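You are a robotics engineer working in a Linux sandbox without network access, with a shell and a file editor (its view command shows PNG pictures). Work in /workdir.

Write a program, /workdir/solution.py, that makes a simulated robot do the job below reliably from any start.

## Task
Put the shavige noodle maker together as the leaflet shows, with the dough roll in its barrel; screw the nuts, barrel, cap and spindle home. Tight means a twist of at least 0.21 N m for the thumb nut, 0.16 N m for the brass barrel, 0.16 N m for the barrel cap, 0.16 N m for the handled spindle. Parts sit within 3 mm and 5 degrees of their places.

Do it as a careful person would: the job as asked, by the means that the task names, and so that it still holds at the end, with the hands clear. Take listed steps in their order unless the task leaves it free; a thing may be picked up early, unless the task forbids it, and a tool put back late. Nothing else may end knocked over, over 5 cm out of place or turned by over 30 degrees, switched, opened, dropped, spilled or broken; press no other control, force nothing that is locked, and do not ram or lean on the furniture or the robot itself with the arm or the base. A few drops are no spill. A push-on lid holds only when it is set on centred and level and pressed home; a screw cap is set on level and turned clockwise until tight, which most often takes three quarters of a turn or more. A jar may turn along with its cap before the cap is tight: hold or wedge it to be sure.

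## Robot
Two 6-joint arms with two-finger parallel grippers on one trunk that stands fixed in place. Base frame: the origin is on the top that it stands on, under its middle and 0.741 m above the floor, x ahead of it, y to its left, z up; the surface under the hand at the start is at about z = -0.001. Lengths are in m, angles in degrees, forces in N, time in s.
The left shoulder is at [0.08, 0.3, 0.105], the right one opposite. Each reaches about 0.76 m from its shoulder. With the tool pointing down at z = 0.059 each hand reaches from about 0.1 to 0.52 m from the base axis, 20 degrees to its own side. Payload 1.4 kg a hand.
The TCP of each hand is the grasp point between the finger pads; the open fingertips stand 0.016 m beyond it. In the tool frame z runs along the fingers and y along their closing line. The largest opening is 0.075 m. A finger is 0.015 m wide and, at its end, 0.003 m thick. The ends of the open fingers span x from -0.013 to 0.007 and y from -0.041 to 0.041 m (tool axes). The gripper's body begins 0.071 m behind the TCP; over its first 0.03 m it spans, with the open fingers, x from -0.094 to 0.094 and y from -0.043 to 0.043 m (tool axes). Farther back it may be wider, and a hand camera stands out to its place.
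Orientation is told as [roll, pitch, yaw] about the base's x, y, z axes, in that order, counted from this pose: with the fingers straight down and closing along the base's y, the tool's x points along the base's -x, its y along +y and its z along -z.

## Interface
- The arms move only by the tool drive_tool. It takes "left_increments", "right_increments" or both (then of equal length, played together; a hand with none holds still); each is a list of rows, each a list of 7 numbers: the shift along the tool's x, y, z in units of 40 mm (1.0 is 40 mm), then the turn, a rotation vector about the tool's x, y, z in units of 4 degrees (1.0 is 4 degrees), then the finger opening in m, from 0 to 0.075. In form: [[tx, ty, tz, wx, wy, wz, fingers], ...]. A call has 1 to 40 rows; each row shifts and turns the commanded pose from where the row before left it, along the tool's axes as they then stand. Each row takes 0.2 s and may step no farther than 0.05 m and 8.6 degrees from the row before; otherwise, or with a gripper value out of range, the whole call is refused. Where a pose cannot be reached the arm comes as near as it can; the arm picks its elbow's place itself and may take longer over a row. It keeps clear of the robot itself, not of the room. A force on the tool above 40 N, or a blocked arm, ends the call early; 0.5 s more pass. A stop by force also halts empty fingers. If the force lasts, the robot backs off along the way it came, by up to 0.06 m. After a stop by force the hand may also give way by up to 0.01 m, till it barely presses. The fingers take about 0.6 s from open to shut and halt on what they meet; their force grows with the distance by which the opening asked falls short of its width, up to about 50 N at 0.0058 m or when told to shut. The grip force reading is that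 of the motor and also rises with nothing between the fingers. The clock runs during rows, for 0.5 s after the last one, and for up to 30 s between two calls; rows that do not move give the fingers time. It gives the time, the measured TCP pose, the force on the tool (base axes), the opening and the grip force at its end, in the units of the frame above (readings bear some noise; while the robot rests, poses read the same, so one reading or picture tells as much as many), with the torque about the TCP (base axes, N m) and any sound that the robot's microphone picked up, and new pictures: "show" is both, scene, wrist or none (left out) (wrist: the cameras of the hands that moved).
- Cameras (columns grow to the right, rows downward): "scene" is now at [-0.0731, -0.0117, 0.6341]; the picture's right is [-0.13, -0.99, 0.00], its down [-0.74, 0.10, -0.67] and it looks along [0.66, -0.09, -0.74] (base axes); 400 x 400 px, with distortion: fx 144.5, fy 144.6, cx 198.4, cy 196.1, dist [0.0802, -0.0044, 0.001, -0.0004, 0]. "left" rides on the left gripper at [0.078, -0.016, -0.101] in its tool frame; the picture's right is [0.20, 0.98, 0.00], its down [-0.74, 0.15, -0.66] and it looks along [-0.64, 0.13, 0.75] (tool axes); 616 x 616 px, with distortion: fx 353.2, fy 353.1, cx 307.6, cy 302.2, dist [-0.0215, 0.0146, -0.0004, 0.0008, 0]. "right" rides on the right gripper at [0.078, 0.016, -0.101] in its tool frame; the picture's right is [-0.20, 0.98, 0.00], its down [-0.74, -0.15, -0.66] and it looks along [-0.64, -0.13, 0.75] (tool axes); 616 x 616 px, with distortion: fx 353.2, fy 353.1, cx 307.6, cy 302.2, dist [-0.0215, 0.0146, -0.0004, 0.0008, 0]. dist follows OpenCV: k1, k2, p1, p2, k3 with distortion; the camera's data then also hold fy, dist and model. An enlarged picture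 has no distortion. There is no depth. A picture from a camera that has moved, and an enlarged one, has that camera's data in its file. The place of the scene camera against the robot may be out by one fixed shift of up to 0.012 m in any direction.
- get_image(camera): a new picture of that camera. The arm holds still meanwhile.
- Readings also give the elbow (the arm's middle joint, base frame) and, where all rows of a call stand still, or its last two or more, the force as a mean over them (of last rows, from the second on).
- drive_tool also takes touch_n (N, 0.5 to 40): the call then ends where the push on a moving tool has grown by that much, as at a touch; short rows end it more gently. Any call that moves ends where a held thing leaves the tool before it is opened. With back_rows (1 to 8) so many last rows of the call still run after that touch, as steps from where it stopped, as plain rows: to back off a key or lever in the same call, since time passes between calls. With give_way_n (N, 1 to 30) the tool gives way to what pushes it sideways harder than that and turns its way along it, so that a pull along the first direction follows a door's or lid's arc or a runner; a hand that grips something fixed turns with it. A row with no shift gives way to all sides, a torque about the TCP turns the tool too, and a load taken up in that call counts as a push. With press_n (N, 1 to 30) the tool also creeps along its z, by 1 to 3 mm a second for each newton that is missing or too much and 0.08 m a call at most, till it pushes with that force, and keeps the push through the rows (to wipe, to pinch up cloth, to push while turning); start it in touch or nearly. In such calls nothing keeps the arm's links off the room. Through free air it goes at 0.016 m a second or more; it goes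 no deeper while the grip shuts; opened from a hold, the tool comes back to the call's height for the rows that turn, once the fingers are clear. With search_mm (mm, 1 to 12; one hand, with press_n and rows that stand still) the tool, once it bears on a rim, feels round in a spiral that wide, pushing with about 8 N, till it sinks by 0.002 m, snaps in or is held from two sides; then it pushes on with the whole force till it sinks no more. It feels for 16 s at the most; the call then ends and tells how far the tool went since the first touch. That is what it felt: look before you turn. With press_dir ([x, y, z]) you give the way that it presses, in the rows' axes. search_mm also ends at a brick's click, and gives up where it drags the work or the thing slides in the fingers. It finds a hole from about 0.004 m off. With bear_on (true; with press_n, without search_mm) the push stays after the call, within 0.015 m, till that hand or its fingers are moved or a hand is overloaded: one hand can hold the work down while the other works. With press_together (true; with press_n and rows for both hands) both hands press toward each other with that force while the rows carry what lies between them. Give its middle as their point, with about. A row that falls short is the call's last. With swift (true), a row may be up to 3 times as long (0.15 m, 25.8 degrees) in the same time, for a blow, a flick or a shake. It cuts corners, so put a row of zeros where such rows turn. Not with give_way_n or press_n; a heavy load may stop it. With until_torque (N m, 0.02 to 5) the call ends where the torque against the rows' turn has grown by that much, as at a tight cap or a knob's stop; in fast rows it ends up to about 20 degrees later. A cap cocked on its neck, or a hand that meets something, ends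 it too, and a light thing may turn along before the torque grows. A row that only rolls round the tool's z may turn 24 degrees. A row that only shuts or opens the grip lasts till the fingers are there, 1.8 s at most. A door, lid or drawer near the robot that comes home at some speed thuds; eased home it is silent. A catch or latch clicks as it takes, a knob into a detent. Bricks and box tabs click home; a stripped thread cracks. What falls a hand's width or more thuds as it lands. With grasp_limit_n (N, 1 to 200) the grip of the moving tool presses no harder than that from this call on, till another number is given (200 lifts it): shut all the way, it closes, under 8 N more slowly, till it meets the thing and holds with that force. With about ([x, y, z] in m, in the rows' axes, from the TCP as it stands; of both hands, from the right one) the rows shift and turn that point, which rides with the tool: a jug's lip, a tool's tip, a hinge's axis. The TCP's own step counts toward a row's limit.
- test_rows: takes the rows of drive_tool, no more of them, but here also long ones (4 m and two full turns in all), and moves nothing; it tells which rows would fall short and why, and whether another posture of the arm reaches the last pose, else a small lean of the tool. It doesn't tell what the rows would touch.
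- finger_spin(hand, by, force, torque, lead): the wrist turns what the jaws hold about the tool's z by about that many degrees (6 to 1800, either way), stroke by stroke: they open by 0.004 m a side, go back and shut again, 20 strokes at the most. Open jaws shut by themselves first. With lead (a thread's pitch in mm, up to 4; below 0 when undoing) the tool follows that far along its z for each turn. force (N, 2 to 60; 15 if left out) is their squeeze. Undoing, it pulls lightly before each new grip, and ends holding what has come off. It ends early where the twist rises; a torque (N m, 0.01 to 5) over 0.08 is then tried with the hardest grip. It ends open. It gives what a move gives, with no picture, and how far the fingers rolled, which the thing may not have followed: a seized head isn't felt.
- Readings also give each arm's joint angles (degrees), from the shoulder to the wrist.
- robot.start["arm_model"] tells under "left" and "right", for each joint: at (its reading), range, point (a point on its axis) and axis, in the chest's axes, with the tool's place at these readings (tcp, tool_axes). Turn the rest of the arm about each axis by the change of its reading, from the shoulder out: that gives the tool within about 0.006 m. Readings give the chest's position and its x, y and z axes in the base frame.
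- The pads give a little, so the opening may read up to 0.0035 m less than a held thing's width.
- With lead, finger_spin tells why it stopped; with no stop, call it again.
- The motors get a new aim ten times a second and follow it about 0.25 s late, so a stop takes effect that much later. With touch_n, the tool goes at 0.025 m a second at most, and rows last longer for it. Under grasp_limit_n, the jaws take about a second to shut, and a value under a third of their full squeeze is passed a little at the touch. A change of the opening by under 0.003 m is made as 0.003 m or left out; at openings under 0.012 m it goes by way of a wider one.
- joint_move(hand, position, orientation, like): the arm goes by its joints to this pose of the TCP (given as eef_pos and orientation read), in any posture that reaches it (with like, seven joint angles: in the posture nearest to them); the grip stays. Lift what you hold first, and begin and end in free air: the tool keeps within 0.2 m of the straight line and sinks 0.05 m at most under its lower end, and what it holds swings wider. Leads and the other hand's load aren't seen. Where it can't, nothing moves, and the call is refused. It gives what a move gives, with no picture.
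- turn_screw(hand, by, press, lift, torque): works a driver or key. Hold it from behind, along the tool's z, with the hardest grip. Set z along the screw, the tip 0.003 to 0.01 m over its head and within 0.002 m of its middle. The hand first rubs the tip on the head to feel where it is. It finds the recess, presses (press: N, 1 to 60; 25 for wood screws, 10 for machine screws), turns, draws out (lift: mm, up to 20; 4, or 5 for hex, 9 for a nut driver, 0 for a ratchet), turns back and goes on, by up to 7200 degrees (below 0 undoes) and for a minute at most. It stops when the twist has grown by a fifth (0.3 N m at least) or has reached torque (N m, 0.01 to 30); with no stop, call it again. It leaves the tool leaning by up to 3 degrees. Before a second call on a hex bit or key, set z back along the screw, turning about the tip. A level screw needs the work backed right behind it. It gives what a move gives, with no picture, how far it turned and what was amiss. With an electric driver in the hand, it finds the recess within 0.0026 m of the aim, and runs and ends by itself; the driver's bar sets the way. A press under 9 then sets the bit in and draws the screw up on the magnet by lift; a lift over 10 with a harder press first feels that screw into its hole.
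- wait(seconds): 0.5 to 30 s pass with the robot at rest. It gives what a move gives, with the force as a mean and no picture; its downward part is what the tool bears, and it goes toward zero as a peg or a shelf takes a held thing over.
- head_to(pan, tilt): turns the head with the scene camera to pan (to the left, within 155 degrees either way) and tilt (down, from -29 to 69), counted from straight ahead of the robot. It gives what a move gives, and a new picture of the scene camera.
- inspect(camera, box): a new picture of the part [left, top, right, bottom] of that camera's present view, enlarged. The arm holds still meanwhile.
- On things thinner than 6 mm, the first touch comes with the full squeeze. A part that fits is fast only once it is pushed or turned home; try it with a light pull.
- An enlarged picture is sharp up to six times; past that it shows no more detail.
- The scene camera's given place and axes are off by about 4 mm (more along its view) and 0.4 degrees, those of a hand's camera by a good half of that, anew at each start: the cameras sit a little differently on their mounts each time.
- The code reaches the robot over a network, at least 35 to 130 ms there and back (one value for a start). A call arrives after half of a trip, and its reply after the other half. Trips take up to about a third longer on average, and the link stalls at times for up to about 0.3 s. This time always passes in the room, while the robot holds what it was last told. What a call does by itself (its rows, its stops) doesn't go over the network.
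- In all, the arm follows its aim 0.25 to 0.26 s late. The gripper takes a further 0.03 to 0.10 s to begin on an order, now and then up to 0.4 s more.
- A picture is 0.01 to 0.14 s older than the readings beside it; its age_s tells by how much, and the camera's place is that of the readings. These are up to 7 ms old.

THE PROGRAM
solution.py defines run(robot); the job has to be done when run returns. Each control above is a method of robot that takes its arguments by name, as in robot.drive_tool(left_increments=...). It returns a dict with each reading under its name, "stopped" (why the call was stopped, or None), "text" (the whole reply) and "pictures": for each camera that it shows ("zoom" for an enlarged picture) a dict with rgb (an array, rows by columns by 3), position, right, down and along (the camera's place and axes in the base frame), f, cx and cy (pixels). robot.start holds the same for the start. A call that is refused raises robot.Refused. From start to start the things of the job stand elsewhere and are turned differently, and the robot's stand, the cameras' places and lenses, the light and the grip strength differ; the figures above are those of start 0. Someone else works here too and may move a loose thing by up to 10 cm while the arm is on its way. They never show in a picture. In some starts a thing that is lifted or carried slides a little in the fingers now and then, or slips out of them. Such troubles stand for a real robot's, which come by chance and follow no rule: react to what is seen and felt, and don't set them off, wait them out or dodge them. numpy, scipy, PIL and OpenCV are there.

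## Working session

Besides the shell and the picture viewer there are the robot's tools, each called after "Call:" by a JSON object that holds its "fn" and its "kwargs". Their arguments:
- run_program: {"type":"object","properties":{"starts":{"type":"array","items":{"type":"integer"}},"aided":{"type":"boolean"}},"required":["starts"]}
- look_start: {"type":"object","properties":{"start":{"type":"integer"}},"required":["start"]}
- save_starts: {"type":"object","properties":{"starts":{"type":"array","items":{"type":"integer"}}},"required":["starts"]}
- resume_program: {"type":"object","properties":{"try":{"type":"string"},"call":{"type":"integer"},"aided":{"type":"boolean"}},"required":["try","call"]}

Start 0 reads:
time: 0.0
left_eef_pos: [0.3977, 0.2946, 0.1151]
left_orientation: [-0.6, 0.6, 0.2]
left_contact_force: [-0.5, -0.2, 0.4]
left_ft_torque: [0.04, -0.02, 0.01]
left_width: 0.0751
left_gripper_force: 0.0
left_joint angles: [0.5, 25.1, 0.0, 76.2, 79.3, 89.4, 0.7]
left_elbow: [0.192, 0.2991, 0.3439]
right_eef_pos: [0.3978, -0.2942, 0.1205]
right_orientation: [0.8, 1.6, 0.0]
right_contact_force: [0.5, 0.2, -0.1]
right_ft_torque: [0.01, 0.0, 0.02]
right_width: 0.0751
right_gripper_force: 0.1
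right_joint angles: [0.5, 26.2, 0.0, 73.5, 81.8, 89.2, 0.5]
right_elbow: [0.197, -0.2989, 0.342]
chest position: [0.0002, 0.0, 0.105]
chest axes: [[1.0, 0.0, 0.0], [0.0, 1.0, 0.0], [0.0, 0.0, 1.0]]
head pan, tilt: [-7.7, 47.9]
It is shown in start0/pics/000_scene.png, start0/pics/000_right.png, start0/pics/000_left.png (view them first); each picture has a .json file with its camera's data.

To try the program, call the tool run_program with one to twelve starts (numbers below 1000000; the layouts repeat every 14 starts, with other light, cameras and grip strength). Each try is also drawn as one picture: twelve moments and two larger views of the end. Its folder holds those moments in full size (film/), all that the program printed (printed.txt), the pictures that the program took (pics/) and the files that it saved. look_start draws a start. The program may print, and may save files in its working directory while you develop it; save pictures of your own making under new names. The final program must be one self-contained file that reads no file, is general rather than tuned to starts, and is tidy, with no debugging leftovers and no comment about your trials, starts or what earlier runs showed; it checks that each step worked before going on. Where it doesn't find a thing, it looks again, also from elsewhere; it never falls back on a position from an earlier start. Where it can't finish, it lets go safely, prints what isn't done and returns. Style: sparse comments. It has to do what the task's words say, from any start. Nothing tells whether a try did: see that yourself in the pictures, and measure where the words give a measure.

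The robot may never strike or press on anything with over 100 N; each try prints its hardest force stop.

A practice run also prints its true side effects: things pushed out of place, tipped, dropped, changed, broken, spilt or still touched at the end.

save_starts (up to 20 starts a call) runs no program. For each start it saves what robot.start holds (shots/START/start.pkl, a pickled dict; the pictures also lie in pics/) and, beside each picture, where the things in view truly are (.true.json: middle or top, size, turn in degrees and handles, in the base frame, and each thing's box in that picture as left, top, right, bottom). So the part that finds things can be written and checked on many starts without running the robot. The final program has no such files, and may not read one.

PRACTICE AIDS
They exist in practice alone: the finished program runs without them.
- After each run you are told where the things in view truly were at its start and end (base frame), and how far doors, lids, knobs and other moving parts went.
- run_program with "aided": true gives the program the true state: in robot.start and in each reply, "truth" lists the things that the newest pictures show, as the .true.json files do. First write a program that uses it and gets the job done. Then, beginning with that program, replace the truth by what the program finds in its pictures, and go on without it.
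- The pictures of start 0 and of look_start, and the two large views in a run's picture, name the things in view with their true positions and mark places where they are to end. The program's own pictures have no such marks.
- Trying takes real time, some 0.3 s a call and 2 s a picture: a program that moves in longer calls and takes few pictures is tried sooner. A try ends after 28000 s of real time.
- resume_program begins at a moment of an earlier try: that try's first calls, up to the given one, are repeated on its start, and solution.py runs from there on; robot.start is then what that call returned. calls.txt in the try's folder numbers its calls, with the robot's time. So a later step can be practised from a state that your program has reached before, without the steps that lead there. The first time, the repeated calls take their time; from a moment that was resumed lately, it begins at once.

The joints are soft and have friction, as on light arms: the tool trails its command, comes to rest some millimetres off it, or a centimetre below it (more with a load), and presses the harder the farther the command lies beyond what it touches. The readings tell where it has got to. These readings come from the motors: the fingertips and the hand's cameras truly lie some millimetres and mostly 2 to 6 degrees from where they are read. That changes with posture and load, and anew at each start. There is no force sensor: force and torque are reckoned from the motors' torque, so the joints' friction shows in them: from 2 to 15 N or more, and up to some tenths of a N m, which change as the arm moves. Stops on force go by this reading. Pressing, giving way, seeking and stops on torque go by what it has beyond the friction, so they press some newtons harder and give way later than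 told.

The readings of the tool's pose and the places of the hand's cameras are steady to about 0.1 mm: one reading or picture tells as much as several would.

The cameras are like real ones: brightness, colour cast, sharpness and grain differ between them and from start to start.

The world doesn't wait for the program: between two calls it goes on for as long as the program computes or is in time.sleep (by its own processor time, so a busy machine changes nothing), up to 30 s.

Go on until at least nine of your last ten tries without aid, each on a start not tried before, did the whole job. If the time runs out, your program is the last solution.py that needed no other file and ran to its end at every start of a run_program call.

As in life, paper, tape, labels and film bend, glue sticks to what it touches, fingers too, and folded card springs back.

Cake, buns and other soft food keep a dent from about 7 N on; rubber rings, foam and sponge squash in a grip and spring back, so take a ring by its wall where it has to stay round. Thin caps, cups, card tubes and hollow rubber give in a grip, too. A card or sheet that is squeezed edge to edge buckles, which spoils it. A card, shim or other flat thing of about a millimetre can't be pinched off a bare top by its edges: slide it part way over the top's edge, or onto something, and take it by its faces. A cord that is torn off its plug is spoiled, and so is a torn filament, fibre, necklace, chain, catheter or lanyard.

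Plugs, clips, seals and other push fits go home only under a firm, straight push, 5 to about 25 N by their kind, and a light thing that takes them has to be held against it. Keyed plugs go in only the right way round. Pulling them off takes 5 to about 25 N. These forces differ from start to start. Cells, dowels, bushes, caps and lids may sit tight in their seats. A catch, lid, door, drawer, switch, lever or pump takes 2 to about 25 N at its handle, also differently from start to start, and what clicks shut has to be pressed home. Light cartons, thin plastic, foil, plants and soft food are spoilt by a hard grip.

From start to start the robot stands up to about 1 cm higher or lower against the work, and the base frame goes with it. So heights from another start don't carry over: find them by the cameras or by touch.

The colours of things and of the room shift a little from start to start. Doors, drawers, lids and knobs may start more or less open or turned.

```bash
cd /workdir; ls -laR . | head -50; cat start0/pics/*.json; nproc; free -g; python3 -V; pip list 2>/dev/null
```

```text
.:
total 16
drwxr-xr-x  4 agent agent 4096 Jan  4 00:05 .
drwxr-xr-x 22 root  root  4096 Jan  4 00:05 ..
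drwxr-xr-x  2 agent agent 4096 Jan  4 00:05 pics
drwxr-xr-x  3 agent agent 4096 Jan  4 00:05 start0

./pics:
total 8
drwxr-xr-x 2 agent agent 4096 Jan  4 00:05 .
drwxr-xr-x 4 agent agent 4096 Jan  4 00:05 ..

./start0:
total 12
drwxr-xr-x 3 agent agent 4096 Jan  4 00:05 .
drwxr-xr-x 4 agent agent 4096 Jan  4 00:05 ..
drwxr-xr-x 2 agent agent 4096 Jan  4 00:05 pics

./start0/pics:
total 1284
drwxr-xr-x 2 agent agent   4096 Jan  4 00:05 .
drwxr-xr-x 3 agent agent   4096 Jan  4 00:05 ..
-rw-r--r-- 1 agent agent    276 Jan  1  1970 000_left.json
-rw-r--r-- 1 agent agent 472654 Jan  1  1970 000_left.png
-rw-r--r-- 1 agent agent    278 Jan  1  1970 000_right.json
-rw-r--r-- 1 agent agent 539097 Jan  1  1970 000_right.png
-rw-r--r-- 1 agent agent    276 Jan  1  1970 000_scene.json
-rw-r--r-- 1 agent agent 277102 Jan  1  1970 000_scene.png
{"position": [0.3217, 0.2788, 0.2156], "right": [-0.2045, 0.9788, -0.0071], "down": [0.7454, 0.1605, 0.647], "along": [0.6345, 0.127, -0.7624], "f": 353.2, "cx": 307.6, "cy": 302.2, "fy": 353.1, "dist": [-0.0215, 0.0146, -0.0004, 0.0008, 0], "model": "radial", "age_s": 0.033}{"position": [0.3223, -0.2793, 0.2246], "right": [0.2038, 0.979, 0.0087], "down": [0.7559, -0.1631, 0.6341], "along": [0.6222, -0.1226, -0.7732], "f": 353.2, "cx": 307.6, "cy": 302.2, "fy": 353.1, "dist": [-0.0215, 0.0146, -0.0004, 0.0008, 0], "model": "radial", "age_s": 0.039}{"position": [-0.0731, -0.0117, 0.6341], "right": [-0.134, -0.991, 0.0], "down": [-0.7356, 0.0995, -0.6701], "along": [0.664, -0.0898, -0.7423], "f": 144.5, "cx": 198.4, "cy": 196.1, "fy": 144.6, "dist": [0.0802, -0.0044, 0.001, -0.0004, 0], "model": "radial", "age_s": 0.024}2
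               total        used        free      shared  buff/cache   available
Mem:               3           0           3           0           0           3
Swap:              0           0           0
Python 3.13.15
```

View /workdir/start0/pics/000_scene.png

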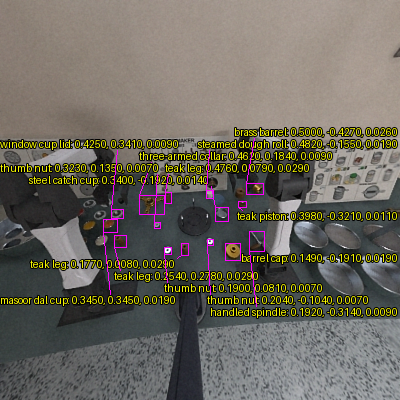

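View /workdir/start0/pics/000_right.png

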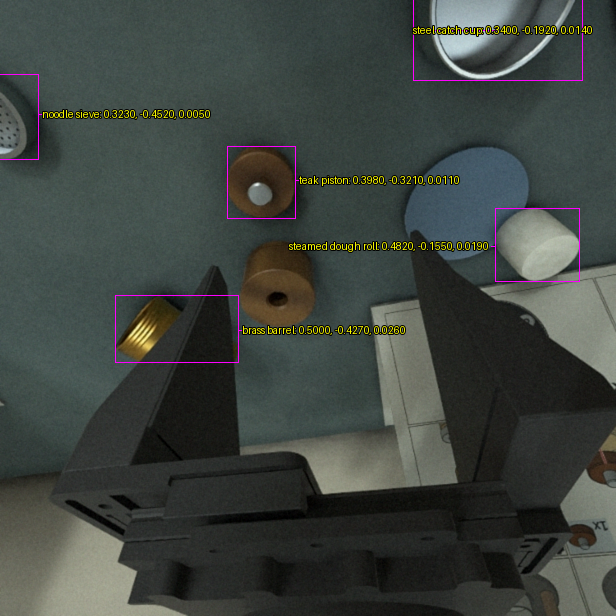

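View /workdir/start0/pics/000_left.png

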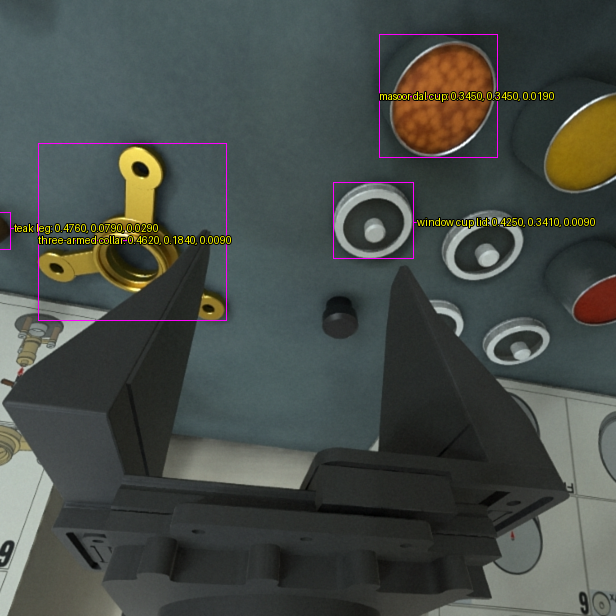

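Call:
{"fn": "save_starts", "kwargs": {"starts": [0,1,2,3,4,5,6,7,8,9,10,11,12,13]}}

```text
shots/0: start.pkl, pics/000_scene.true.json, pics/000_right.true.json, pics/000_left.true.json
shots/1: start.pkl, pics/000_scene.true.json, pics/000_right.true.json, pics/000_left.true.json
shots/2: start.pkl, pics/000_scene.true.json, pics/000_right.true.json, pics/000_left.true.json
shots/3: start.pkl, pics/000_scene.true.json, pics/000_right.true.json, pics/000_left.true.json
shots/4: start.pkl, pics/000_scene.true.json, pics/000_right.true.json, pics/000_left.true.json
shots/5: start.pkl, pics/000_scene.true.json, pics/000_right.true.json, pics/000_left.true.json
shots/6: start.pkl, pics/000_scene.true.json, pics/000_right.true.json, pics/000_left.true.json
shots/7: start.pkl, pics/000_scene.true.json, pics/000_right.true.json, pics/000_left.true.json
shots/8: start.pkl, pics/000_scene.true.json, pics/000_right.true.json, pics/000_left.true.json
shots/9: start.pkl, pics/000_scene.true.json, pics/000_right.true.json, pics/000_left.true.json
shots/10: start.pkl, pics/000_scene.true.json, pics/000_right.true.json, pics/000_left.true.json
shots/11: start.pkl, pics/000_scene.true.json, pics/000_right.true.json, pics/000_left.true.json
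shots/12: start.pkl, pics/000_scene.true.json, pics/000_right.true.json, pics/000_left.true.json
shots/13: start.pkl, pics/000_scene.true.json, pics/000_right.true.json, pics/000_left.true.json
```

Call:
{"fn": "look_start", "kwargs": {"start": 1}}

```text
time: 0.0
left_eef_pos: [0.3976, 0.2943, 0.1157]
left_orientation: [-0.7, 0.6, 0.1]
left_contact_force: [-0.1, 0.4, -0.2]
left_ft_torque: [-0.06, -0.06, 0.02]
left_width: 0.0749
left_gripper_force: 0.1
left_joint angles: [0.5, 25.1, 0.0, 76.1, 79.3, 89.3, 0.6]
left_elbow: [0.192, 0.2991, 0.3441]
right_eef_pos: [0.1886, -0.6307, 0.117]
right_orientation: [-0.8, 0.4, -0.3]
right_contact_force: [0.5, -1.1, 0.3]
right_ft_torque: [-0.02, 0.01, -0.01]
right_width: 0.0749
right_gripper_force: 0.0
right_joint angles: [-62.1, 22.0, 0.0, 80.1, 77.3, 90.7, -61.9]
right_elbow: [0.116, -0.4049, 0.3501]
chest position: [0.0, -0.0, 0.1049]
chest axes: [[1.0, 0.0, 0.0], [0.0, 1.0, 0.0], [0.0, 0.0, 1.0]]
head pan, tilt: [-27.9, 53.2]
pictures: runs/002_start1/pics/000_scene.png, runs/002_start1/pics/000_right.png, runs/002_start1/pics/000_left.png
```

```bash
cd /workdir; ls -R . | head -60; python3 -c "import numpy, scipy, cv2, PIL; print(numpy.__version__, scipy.__version__, cv2.__version__, PIL.__version__)"; python3 -c "help('modules')" 2>/dev/null | head -100; which gcc g++ cc clang; df -h /workdir /tmp
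```

```text
.:
pics
runs
shots
start0

./pics:

./runs:
002_start1

./runs/002_start1:
pics

./runs/002_start1/pics:
000_left.json
000_left.png
000_right.json
000_right.png
000_scene.json
000_scene.png

./shots:
0
1
10
11
12
13
2
3
4
5
6
7
8
9

./shots/0:
pics
start.pkl

./shots/0/pics:
000_left.json
000_left.png
000_left.true.json
000_right.json
000_right.png
000_right.true.json
000_scene.json
000_scene.png
000_scene.true.json

./shots/1:
pics
start.pkl

./shots/1/pics:
000_left.json
000_left.png
2.3.5 1.16.1 4.12.0 12.3.0

Please wait a moment while I gather a list of all available modules...

OpenGL              _stat               fcntl               readline
PIL                 _statistics         filecmp             reprlib
__future__          _string             fileinput           resource
__hello__           _strptime           fnmatch             rlcompleter
__phello__          _struct             fractions           robot_link
_abc                _suggestions        fsspec              runpy
_aix_support        _symtable           ftplib              sched
_android_support    _sysconfig          functools           scipy
_apple_support      _sysconfigdata__linux_x86_64-linux-gnu gc                  secrets
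_ast                _testbuffer         genericpath         select
_asyncio            _testcapi           getopt              selectors
_bisect             _testclinic         getpass             shelve
_blake2             _testclinic_limited gettext             shlex
_bz2                _testexternalinspection glfw                shutil
_codecs             _testimportmultiple glob                signal
_codecs_cn          _testinternalcapi   graphlib            site
_codecs_hk          _testlimitedcapi    grp                 smtplib
_codecs_iso2022     _testmultiphase     gzip                socket
_codecs_jp          _testsinglephase    hashlib             socketserver
_codecs_kr          _thread             heapq               sqlite3
_codecs_tw          _threading_local    hmac                sre_compile
_collections        _tokenize           html                sre_constants
_collections_abc    _tracemalloc        http                sre_parse
_colorize           _typing             idlelib             ssl
_compat_pickle      _uuid               imaplib             stat
_compression        _warnings           importlib           statistics
_contextvars        _weakref            importlib_resources string
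_csv                _weakrefset         inspect             stringprep
_ctypes             _xxtestfuzz         io                  struct
_ctypes_test        _zoneinfo           ipaddress           subprocess
_curses             abc                 itertools           symtable
_curses_panel       absl                json                sys
_datetime           antigravity         keyword             sysconfig
_dbm                argparse            linecache           syslog
_decimal            array               locale              tabnanny
_elementtree        ast                 logging             tarfile
_functools          asyncio             lzma                tempfile
_gdbm               atexit              mailbox             termios
_hashlib            base64              marshal             test
_heapq              bdb                 math                textwrap
_imp                binascii            mimetypes           this
_interpchannels     bisect              mmap                threading
_interpqueues       builtins            modulefinder        time
_interpreters       bz2                 mujoco              timeit
_io                 cProfile            multiprocessing     tkinter
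_ios_support        calendar            netrc               token
_json               cmath               ntpath              tokenize
_locale             cmd                 nturl2path          tomllib
_lsprof             code                numbers             trace
_lzma               codecs              numpy               traceback
_markupbase         codeop              opcode              tracemalloc
_md5                collections         operator            tty
_multibytecodec     colorsys            optparse            turtle
_multiprocessing    compileall          os                  turtledemo
_opcode             concurrent          pathlib             types
_opcode_metadata    configparser        pdb                 typing
_operator           contextlib          pickle              typing_extensions
_osx_support        contextvars         pickletools         unicodedata
_pickle             copy                pkgutil             unittest
_posixshmem         copyreg             platform            urllib
_posixsubprocess    csv                 plistlib            uuid
_py_abc             ctypes              poplib              venv
_pydatetime         curses              posix               warnings
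_pydecimal          cv2                 posixpath           wave
_pyio               dataclasses         pprint              weakref
_pylong             datetime            profile             webbrowser
_pyrepl             dbm                 pstats              wsgiref
_queue              decimal             pty                 xml
_random             difflib             pwd                 xmlrpc
_sha1               dis                 py_compile          xxlimited
_sha2               doctest             pyclbr              xxlimited_35
_sha3               email               pydoc               xxsubtype
_signal             encodings           pydoc_data          zipapp
_sitebuiltins       ensurepip           pyexpat             zipfile
_socket             enum                queue               zipimport
_sqlite3            errno               quopri              zipp
_sre                etils               random              zlib
_ssl                faulthandler        re                  zoneinfo

Enter any module name to get more help.  Or, type "modules spam" to search
for modules whose name or summary contain the string "spam".

Filesystem      Size  Used Avail Use% Mounted on
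/dev/vda        252G  1.4G   80G   2% /
/dev/vda        252G  1.4G   80G   2% /which: no gcc in (/usr/local/sbin:/usr/local/bin:/usr/sbin:/usr/bin:/sbin:/bin)
which: no g++ in (/usr/local/sbin:/usr/local/bin:/usr/sbin:/usr/bin:/sbin:/bin)
which: no cc in (/usr/local/sbin:/usr/local/bin:/usr/sbin:/usr/bin:/sbin:/bin)
which: no clang in (/usr/local/sbin:/usr/local/bin:/usr/sbin:/usr/bin:/sbin:/bin)
```

```bash
cd /workdir; python3 - <<'E'
import json,pickle
for c in ['scene','left','right']:
    d=json.load(open(f'shots/0/pics/000_{c}.true.json'))
    print(c, type(d))
    if isinstance(d,dict):
        for k,v in d.items():
            if isinstance(v,list):
                print(k)
                for t in v: print('  ',t)
            else: print(k,v)
    else:
        for t in d: print('  ',t)
s=pickle.load(open('shots/0/start.pkl','rb'))
for k,v in s.items():
    if k!='pictures': print(k,v)
print({k:(v if k!='rgb' else v.shape) for k,v in s['pictures']['scene'].items()})
E
```

```text
scene <class 'dict'>
time_s 0.0
things
   {'name': 'steel catch cup', 'centre': [0.34, -0.192, 0.014], 'size': [0.062, 0.062, 0.03], 'yaw': 87.0, 'tilt': 0, 'foot_top_z': [-0.001, 0.029], 'box': [215, 207, 228, 221]}
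   {'name': 'teak leg', 'centre': [0.177, 0.008, 0.029], 'size': [0.024, 0.023, 0.06], 'yaw': 170.0, 'tilt': 0, 'foot_top_z': [-0.001, 0.059], 'box': [181, 243, 188, 255]}
   {'name': 'teak leg', 'centre': [0.254, 0.278, 0.029], 'size': [0.024, 0.023, 0.06], 'yaw': -34.0, 'tilt': 0, 'foot_top_z': [-0.001, 0.059], 'box': [114, 235, 126, 247]}
   {'name': 'teak leg', 'centre': [0.476, 0.079, 0.029], 'size': [0.024, 0.023, 0.06], 'yaw': -93.0, 'tilt': 0, 'foot_top_z': [-0.001, 0.059], 'box': [165, 192, 171, 203]}
   {'name': 'three-armed collar', 'centre': [0.462, 0.184, 0.009], 'size': [0.14, 0.125, 0.02], 'yaw': 80.0, 'tilt': 0, 'foot_top_z': [-0.001, 0.019], 'box': [139, 195, 164, 214]}
   {'name': 'noodle sieve', 'centre': [0.323, -0.452, 0.005], 'size': [0.041, 0.041, 0.012], 'yaw': -163.0, 'tilt': 0, 'foot_top_z': [-0.001, 0.011]}
   {'name': 'steamed dough roll', 'centre': [0.482, -0.155, 0.019], 'size': [0.038, 0.038, 0.036], 'yaw': 80.0, 'tilt': 8, 'foot_top_z': [-0.002, 0.04], 'box': [206, 190, 213, 198]}
   {'name': 'teak piston', 'centre': [0.398, -0.321, 0.011], 'size': [0.041, 0.041, 0.026], 'yaw': 92.0, 'tilt': 0, 'foot_top_z': [-0.001, 0.024], 'box': [238, 201, 246, 207]}
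   {'name': 'thumb nut', 'centre': [0.19, 0.081, 0.007], 'size': [0.028, 0.027, 0.016], 'yaw': 49.0, 'tilt': 0, 'foot_top_z': [-0.001, 0.015], 'box': [164, 247, 171, 254]}
   {'name': 'thumb nut', 'centre': [0.323, 0.135, 0.007], 'size': [0.028, 0.027, 0.016], 'yaw': 34.0, 'tilt': 0, 'foot_top_z': [-0.001, 0.015], 'box': [154, 222, 160, 228]}
   {'name': 'thumb nut', 'centre': [0.204, -0.104, 0.007], 'size': [0.028, 0.027, 0.016], 'yaw': -110.0, 'tilt': 0, 'foot_top_z': [-0.001, 0.015], 'box': [207, 239, 213, 245]}
   {'name': 'brass barrel', 'centre': [0.5, -0.427, 0.026], 'size': [0.059, 0.059, 0.075], 'yaw': -151.0, 'tilt': 95, 'foot_top_z': [-0.006, 0.059], 'box': [246, 183, 263, 194]}
   {'name': 'barrel cap', 'centre': [0.149, -0.191, 0.019], 'size': [0.059, 0.059, 0.041], 'yaw': -68.0, 'tilt': 0, 'foot_top_z': [-0.001, 0.04], 'box': [225, 243, 240, 260]}
   {'name': 'handled spindle', 'centre': [0.192, -0.314, 0.009], 'size': [0.104, 0.02, 0.077], 'yaw': -76.0, 'tilt': 90, 'foot_top_z': [-0.001, 0.019], 'box': [249, 231, 264, 251]}
   {'name': 'masoor dal cup', 'centre': [0.345, 0.345, 0.019], 'size': [0.046, 0.046, 0.04], 'yaw': 87.0, 'tilt': 0, 'foot_top_z': [-0.001, 0.039], 'box': [103, 219, 117, 232]}
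   {'name': 'window cup lid', 'centre': [0.425, 0.341, 0.009], 'size': [0.052, 0.051, 0.02], 'yaw': 87.0, 'tilt': 0, 'foot_top_z': [-0.001, 0.019], 'box': [111, 209, 123, 218]}
left <class 'dict'>
time_s 0.0
things
   {'name': 'steel catch cup', 'centre': [0.34, -0.192, 0.014], 'size': [0.062, 0.062, 0.03], 'yaw': 87.0, 'tilt': 0, 'foot_top_z': [-0.001, 0.029]}
   {'name': 'teak leg', 'centre': [0.177, 0.008, 0.029], 'size': [0.024, 0.023, 0.06], 'yaw': 170.0, 'tilt': 0, 'foot_top_z': [-0.001, 0.059]}
   {'name': 'teak leg', 'centre': [0.254, 0.278, 0.029], 'size': [0.024, 0.023, 0.06], 'yaw': -34.0, 'tilt': 0, 'foot_top_z': [-0.001, 0.059]}
   {'name': 'teak leg', 'centre': [0.476, 0.079, 0.029], 'size': [0.024, 0.023, 0.06], 'yaw': -93.0, 'tilt': 0, 'foot_top_z': [-0.001, 0.059], 'box': [-7, 212, 10, 249]}
   {'name': 'three-armed collar', 'centre': [0.462, 0.184, 0.009], 'size': [0.14, 0.125, 0.02], 'yaw': 80.0, 'tilt': 0, 'foot_top_z': [-0.001, 0.019], 'box': [38, 143, 226, 320]}
   {'name': 'noodle sieve', 'centre': [0.323, -0.452, 0.005], 'size': [0.041, 0.041, 0.012], 'yaw': -163.0, 'tilt': 0, 'foot_top_z': [-0.001, 0.011]}
   {'name': 'steamed dough roll', 'centre': [0.482, -0.155, 0.019], 'size': [0.038, 0.038, 0.036], 'yaw': 80.0, 'tilt': 8, 'foot_top_z': [-0.002, 0.04]}
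   {'name': 'teak piston', 'centre': [0.398, -0.321, 0.011], 'size': [0.041, 0.041, 0.026], 'yaw': 92.0, 'tilt': 0, 'foot_top_z': [-0.001, 0.024]}
   {'name': 'thumb nut', 'centre': [0.19, 0.081, 0.007], 'size': [0.028, 0.027, 0.016], 'yaw': 49.0, 'tilt': 0, 'foot_top_z': [-0.001, 0.015]}
   {'name': 'thumb nut', 'centre': [0.323, 0.135, 0.007], 'size': [0.028, 0.027, 0.016], 'yaw': 34.0, 'tilt': 0, 'foot_top_z': [-0.001, 0.015]}
   {'name': 'thumb nut', 'centre': [0.204, -0.104, 0.007], 'size': [0.028, 0.027, 0.016], 'yaw': -110.0, 'tilt': 0, 'foot_top_z': [-0.001, 0.015]}
   {'name': 'brass barrel', 'centre': [0.5, -0.427, 0.026], 'size': [0.059, 0.059, 0.075], 'yaw': -151.0, 'tilt': 95, 'foot_top_z': [-0.006, 0.059]}
   {'name': 'barrel cap', 'centre': [0.149, -0.191, 0.019], 'size': [0.059, 0.059, 0.041], 'yaw': -68.0, 'tilt': 0, 'foot_top_z': [-0.001, 0.04]}
   {'name': 'handled spindle', 'centre': [0.192, -0.314, 0.009], 'size': [0.104, 0.02, 0.077], 'yaw': -76.0, 'tilt': 90, 'foot_top_z': [-0.001, 0.019]}
   {'name': 'masoor dal cup', 'centre': [0.345, 0.345, 0.019], 'size': [0.046, 0.046, 0.04], 'yaw': 87.0, 'tilt': 0, 'foot_top_z': [-0.001, 0.039], 'box': [379, 34, 497, 157]}
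   {'name': 'window cup lid', 'centre': [0.425, 0.341, 0.009], 'size': [0.052, 0.051, 0.02], 'yaw': 87.0, 'tilt': 0, 'foot_top_z': [-0.001, 0.019], 'box': [333, 182, 413, 258]}
right <class 'dict'>
time_s 0.0
things
   {'name': 'steel catch cup', 'centre': [0.34, -0.192, 0.014], 'size': [0.062, 0.062, 0.03], 'yaw': 87.0, 'tilt': 0, 'foot_top_z': [-0.001, 0.029], 'box': [413, -16, 582, 80]}
   {'name': 'teak leg', 'centre': [0.177, 0.008, 0.029], 'size': [0.024, 0.023, 0.06], 'yaw': 170.0, 'tilt': 0, 'foot_top_z': [-0.001, 0.059]}
   {'name': 'teak leg', 'centre': [0.254, 0.278, 0.029], 'size': [0.024, 0.023, 0.06], 'yaw': -34.0, 'tilt': 0, 'foot_top_z': [-0.001, 0.059]}
   {'name': 'teak leg', 'centre': [0.476, 0.079, 0.029], 'size': [0.024, 0.023, 0.06], 'yaw': -93.0, 'tilt': 0, 'foot_top_z': [-0.001, 0.059]}
   {'name': 'three-armed collar', 'centre': [0.462, 0.184, 0.009], 'size': [0.14, 0.125, 0.02], 'yaw': 80.0, 'tilt': 0, 'foot_top_z': [-0.001, 0.019]}
   {'name': 'noodle sieve', 'centre': [0.323, -0.452, 0.005], 'size': [0.041, 0.041, 0.012], 'yaw': -163.0, 'tilt': 0, 'foot_top_z': [-0.001, 0.011], 'box': [-8, 74, 38, 159]}
   {'name': 'steamed dough roll', 'centre': [0.482, -0.155, 0.019], 'size': [0.038, 0.038, 0.036], 'yaw': 80.0, 'tilt': 8, 'foot_top_z': [-0.002, 0.04], 'box': [495, 208, 579, 281]}
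   {'name': 'teak piston', 'centre': [0.398, -0.321, 0.011], 'size': [0.041, 0.041, 0.026], 'yaw': 92.0, 'tilt': 0, 'foot_top_z': [-0.001, 0.024], 'box': [227, 146, 295, 218]}
   {'name': 'thumb nut', 'centre': [0.19, 0.081, 0.007], 'size': [0.028, 0.027, 0.016], 'yaw': 49.0, 'tilt': 0, 'foot_top_z': [-0.001, 0.015]}
   {'name': 'thumb nut', 'centre': [0.323, 0.135, 0.007], 'size': [0.028, 0.027, 0.016], 'yaw': 34.0, 'tilt': 0, 'foot_top_z': [-0.001, 0.015]}
   {'name': 'thumb nut', 'centre': [0.204, -0.104, 0.007], 'size': [0.028, 0.027, 0.016], 'yaw': -110.0, 'tilt': 0, 'foot_top_z': [-0.001, 0.015]}
   {'name': 'brass barrel', 'centre': [0.5, -0.427, 0.026], 'size': [0.059, 0.059, 0.075], 'yaw': -151.0, 'tilt': 95, 'foot_top_z': [-0.006, 0.059], 'box': [115, 295, 238, 362]}
   {'name': 'barrel cap', 'centre': [0.149, -0.191, 0.019], 'size': [0.059, 0.059, 0.041], 'yaw': -68.0, 'tilt': 0, 'foot_top_z': [-0.001, 0.04]}
   {'name': 'handled spindle', 'centre': [0.192, -0.314, 0.009], 'size': [0.104, 0.02, 0.077], 'yaw': -76.0, 'tilt': 90, 'foot_top_z': [-0.001, 0.019]}
   {'name': 'masoor dal cup', 'centre': [0.345, 0.345, 0.019], 'size': [0.046, 0.046, 0.04], 'yaw': 87.0, 'tilt': 0, 'foot_top_z': [-0.001, 0.039]}
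   {'name': 'window cup lid', 'centre': [0.425, 0.341, 0.009], 'size': [0.052, 0.051, 0.02], 'yaw': 87.0, 'tilt': 0, 'foot_top_z': [-0.001, 0.019]}
stopped None
text time: 0.0
left_eef_pos: [0.3977, 0.2946, 0.1151]
left_orientation: [-0.6, 0.6, 0.2]
left_contact_force: [-0.5, -0.2, 0.4]
left_ft_torque: [0.04, -0.02, 0.01]
left_width: 0.0751
left_gripper_force: 0.0
left_joint angles: [0.5, 25.1, 0.0, 76.2, 79.3, 89.4, 0.7]
left_elbow: [0.192, 0.2991, 0.3439]
right_eef_pos: [0.3978, -0.2942, 0.1205]
right_orientation: [0.8, 1.6, 0.0]
right_contact_force: [0.5, 0.2, -0.1]
right_ft_torque: [0.01, 0.0, 0.02]
right_width: 0.0751
right_gripper_force: 0.1
right_joint angles: [0.5, 26.2, 0.0, 73.5, 81.8, 89.2, 0.5]
right_elbow: [0.197, -0.2989, 0.342]
chest position: [0.0002, 0.0, 0.105]
chest axes: [[1.0, 0.0, 0.0], [0.0, 1.0, 0.0], [0.0, 0.0, 1.0]]
head pan, tilt: [-7.7, 47.9]
time 0.0
left_eef_pos [0.3977, 0.2946, 0.1151]
left_orientation [-0.6, 0.6, 0.2]
left_contact_force [-0.5, -0.2, 0.4]
left_ft_torque [0.04, -0.02, 0.01]
left_width 0.0751
left_gripper_force 0.0
left_joint angles [0.5, 25.1, 0.0, 76.2, 79.3, 89.4, 0.7]
left_elbow [0.192, 0.2991, 0.3439]
right_eef_pos [0.3978, -0.2942, 0.1205]
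right_orientation [0.8, 1.6, 0.0]
right_contact_force [0.5, 0.2, -0.1]
right_ft_torque [0.01, 0.0, 0.02]
right_width 0.0751
right_gripper_force 0.1
right_joint angles [0.5, 26.2, 0.0, 73.5, 81.8, 89.2, 0.5]
right_elbow [0.197, -0.2989, 0.342]
chest position [0.0002, 0.0, 0.105]
chest axes [[1.0, 0.0, 0.0], [0.0, 1.0, 0.0], [0.0, 0.0, 1.0]]
head pan, tilt [-7.7, 47.9]
arm_model {'left': {'at': [0.52, 25.12, 0.0, 76.16, 79.33, 89.4, 0.69], 'range': [[-148.0, 173.0], [-88.0, 118.0], [0.0, 0.0], [2.0, 175.0], [-88.0, 88.0], [2.0, 178.0], [-118.0, 118.0]], 'point': [[0.06, 0.3, -0.0409], [0.08, 0.2998, 0.0], [0.08, 0.2998, 0.0], [0.1921, 0.2988, 0.2391], [0.444, 0.2965, 0.25], [0.4828, 0.2962, 0.1756], [0.4429, 0.2962, 0.1407]], 'axis': [[0.0, 0.0, -1.0], [0.0091, 1.0, 0.0], [0.0, 0.0, 0.0], [0.0091, 1.0, 0.0], [0.0091, 1.0, 0.0], [0.9999, -0.0091, -0.0107], [0.0108, 0.0104, 0.9999]], 'slides': [False, False, False, False, False, False, False], 'tcp': [0.3975, 0.2947, 0.0102], 'tool_axes': [[-0.9999, -0.003, 0.0108], [-0.0031, 0.9999, -0.0104], [-0.0108, -0.0104, -0.9999]]}, 'right': {'at': [0.53, 26.21, 0.0, 73.53, 81.81, 89.19, 0.48], 'range': [[-148.0, 173.0], [-88.0, 118.0], [0.0, 0.0], [2.0, 175.0], [-88.0, 88.0], [2.0, 178.0], [-118.0, 118.0]], 'point': [[0.06, -0.3, -0.0409], [0.08, -0.2998, 0.0], [0.08, -0.2998, 0.0], [0.1966, -0.2987, 0.2369], [0.4482, -0.2964, 0.2545], [0.4857, -0.2961, 0.1795], [0.4453, -0.2959, 0.1453]], 'axis': [[0.0, 0.0, 1.0], [-0.0092, 1.0, 0.0], [0.0, 0.0, 0.0], [-0.0092, 1.0, 0.0], [-0.0092, 1.0, 0.0], [-0.9996, -0.0092, 0.0271], [-0.0272, 0.0139, -0.9995]], 'slides': [False, False, False, False, False, False, False], 'tcp': [0.3977, -0.2942, 0.0155], 'tool_axes': [[-0.9996, -0.0008, 0.0272], [-0.0004, 0.9999, 0.014], [-0.0272, 0.0139, -0.9995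]]}}
{'position': array([-0.0731, -0.0117,  0.6341]), 'right': array([-0.134, -0.991,  0.   ]), 'down': array([-0.7356,  0.0995, -0.6701]), 'along': array([ 0.664 , -0.0898, -0.7423]), 'f': 144.5, 'cx': 198.4, 'cy': 196.1, 'fy': 144.6, 'dist': array([ 0.0802, -0.0044,  0.001 , -0.0004,  0.    ]), 'model': 'radial', 'age_s': 0.024, 'rgb': (400, 400, 3)}
```

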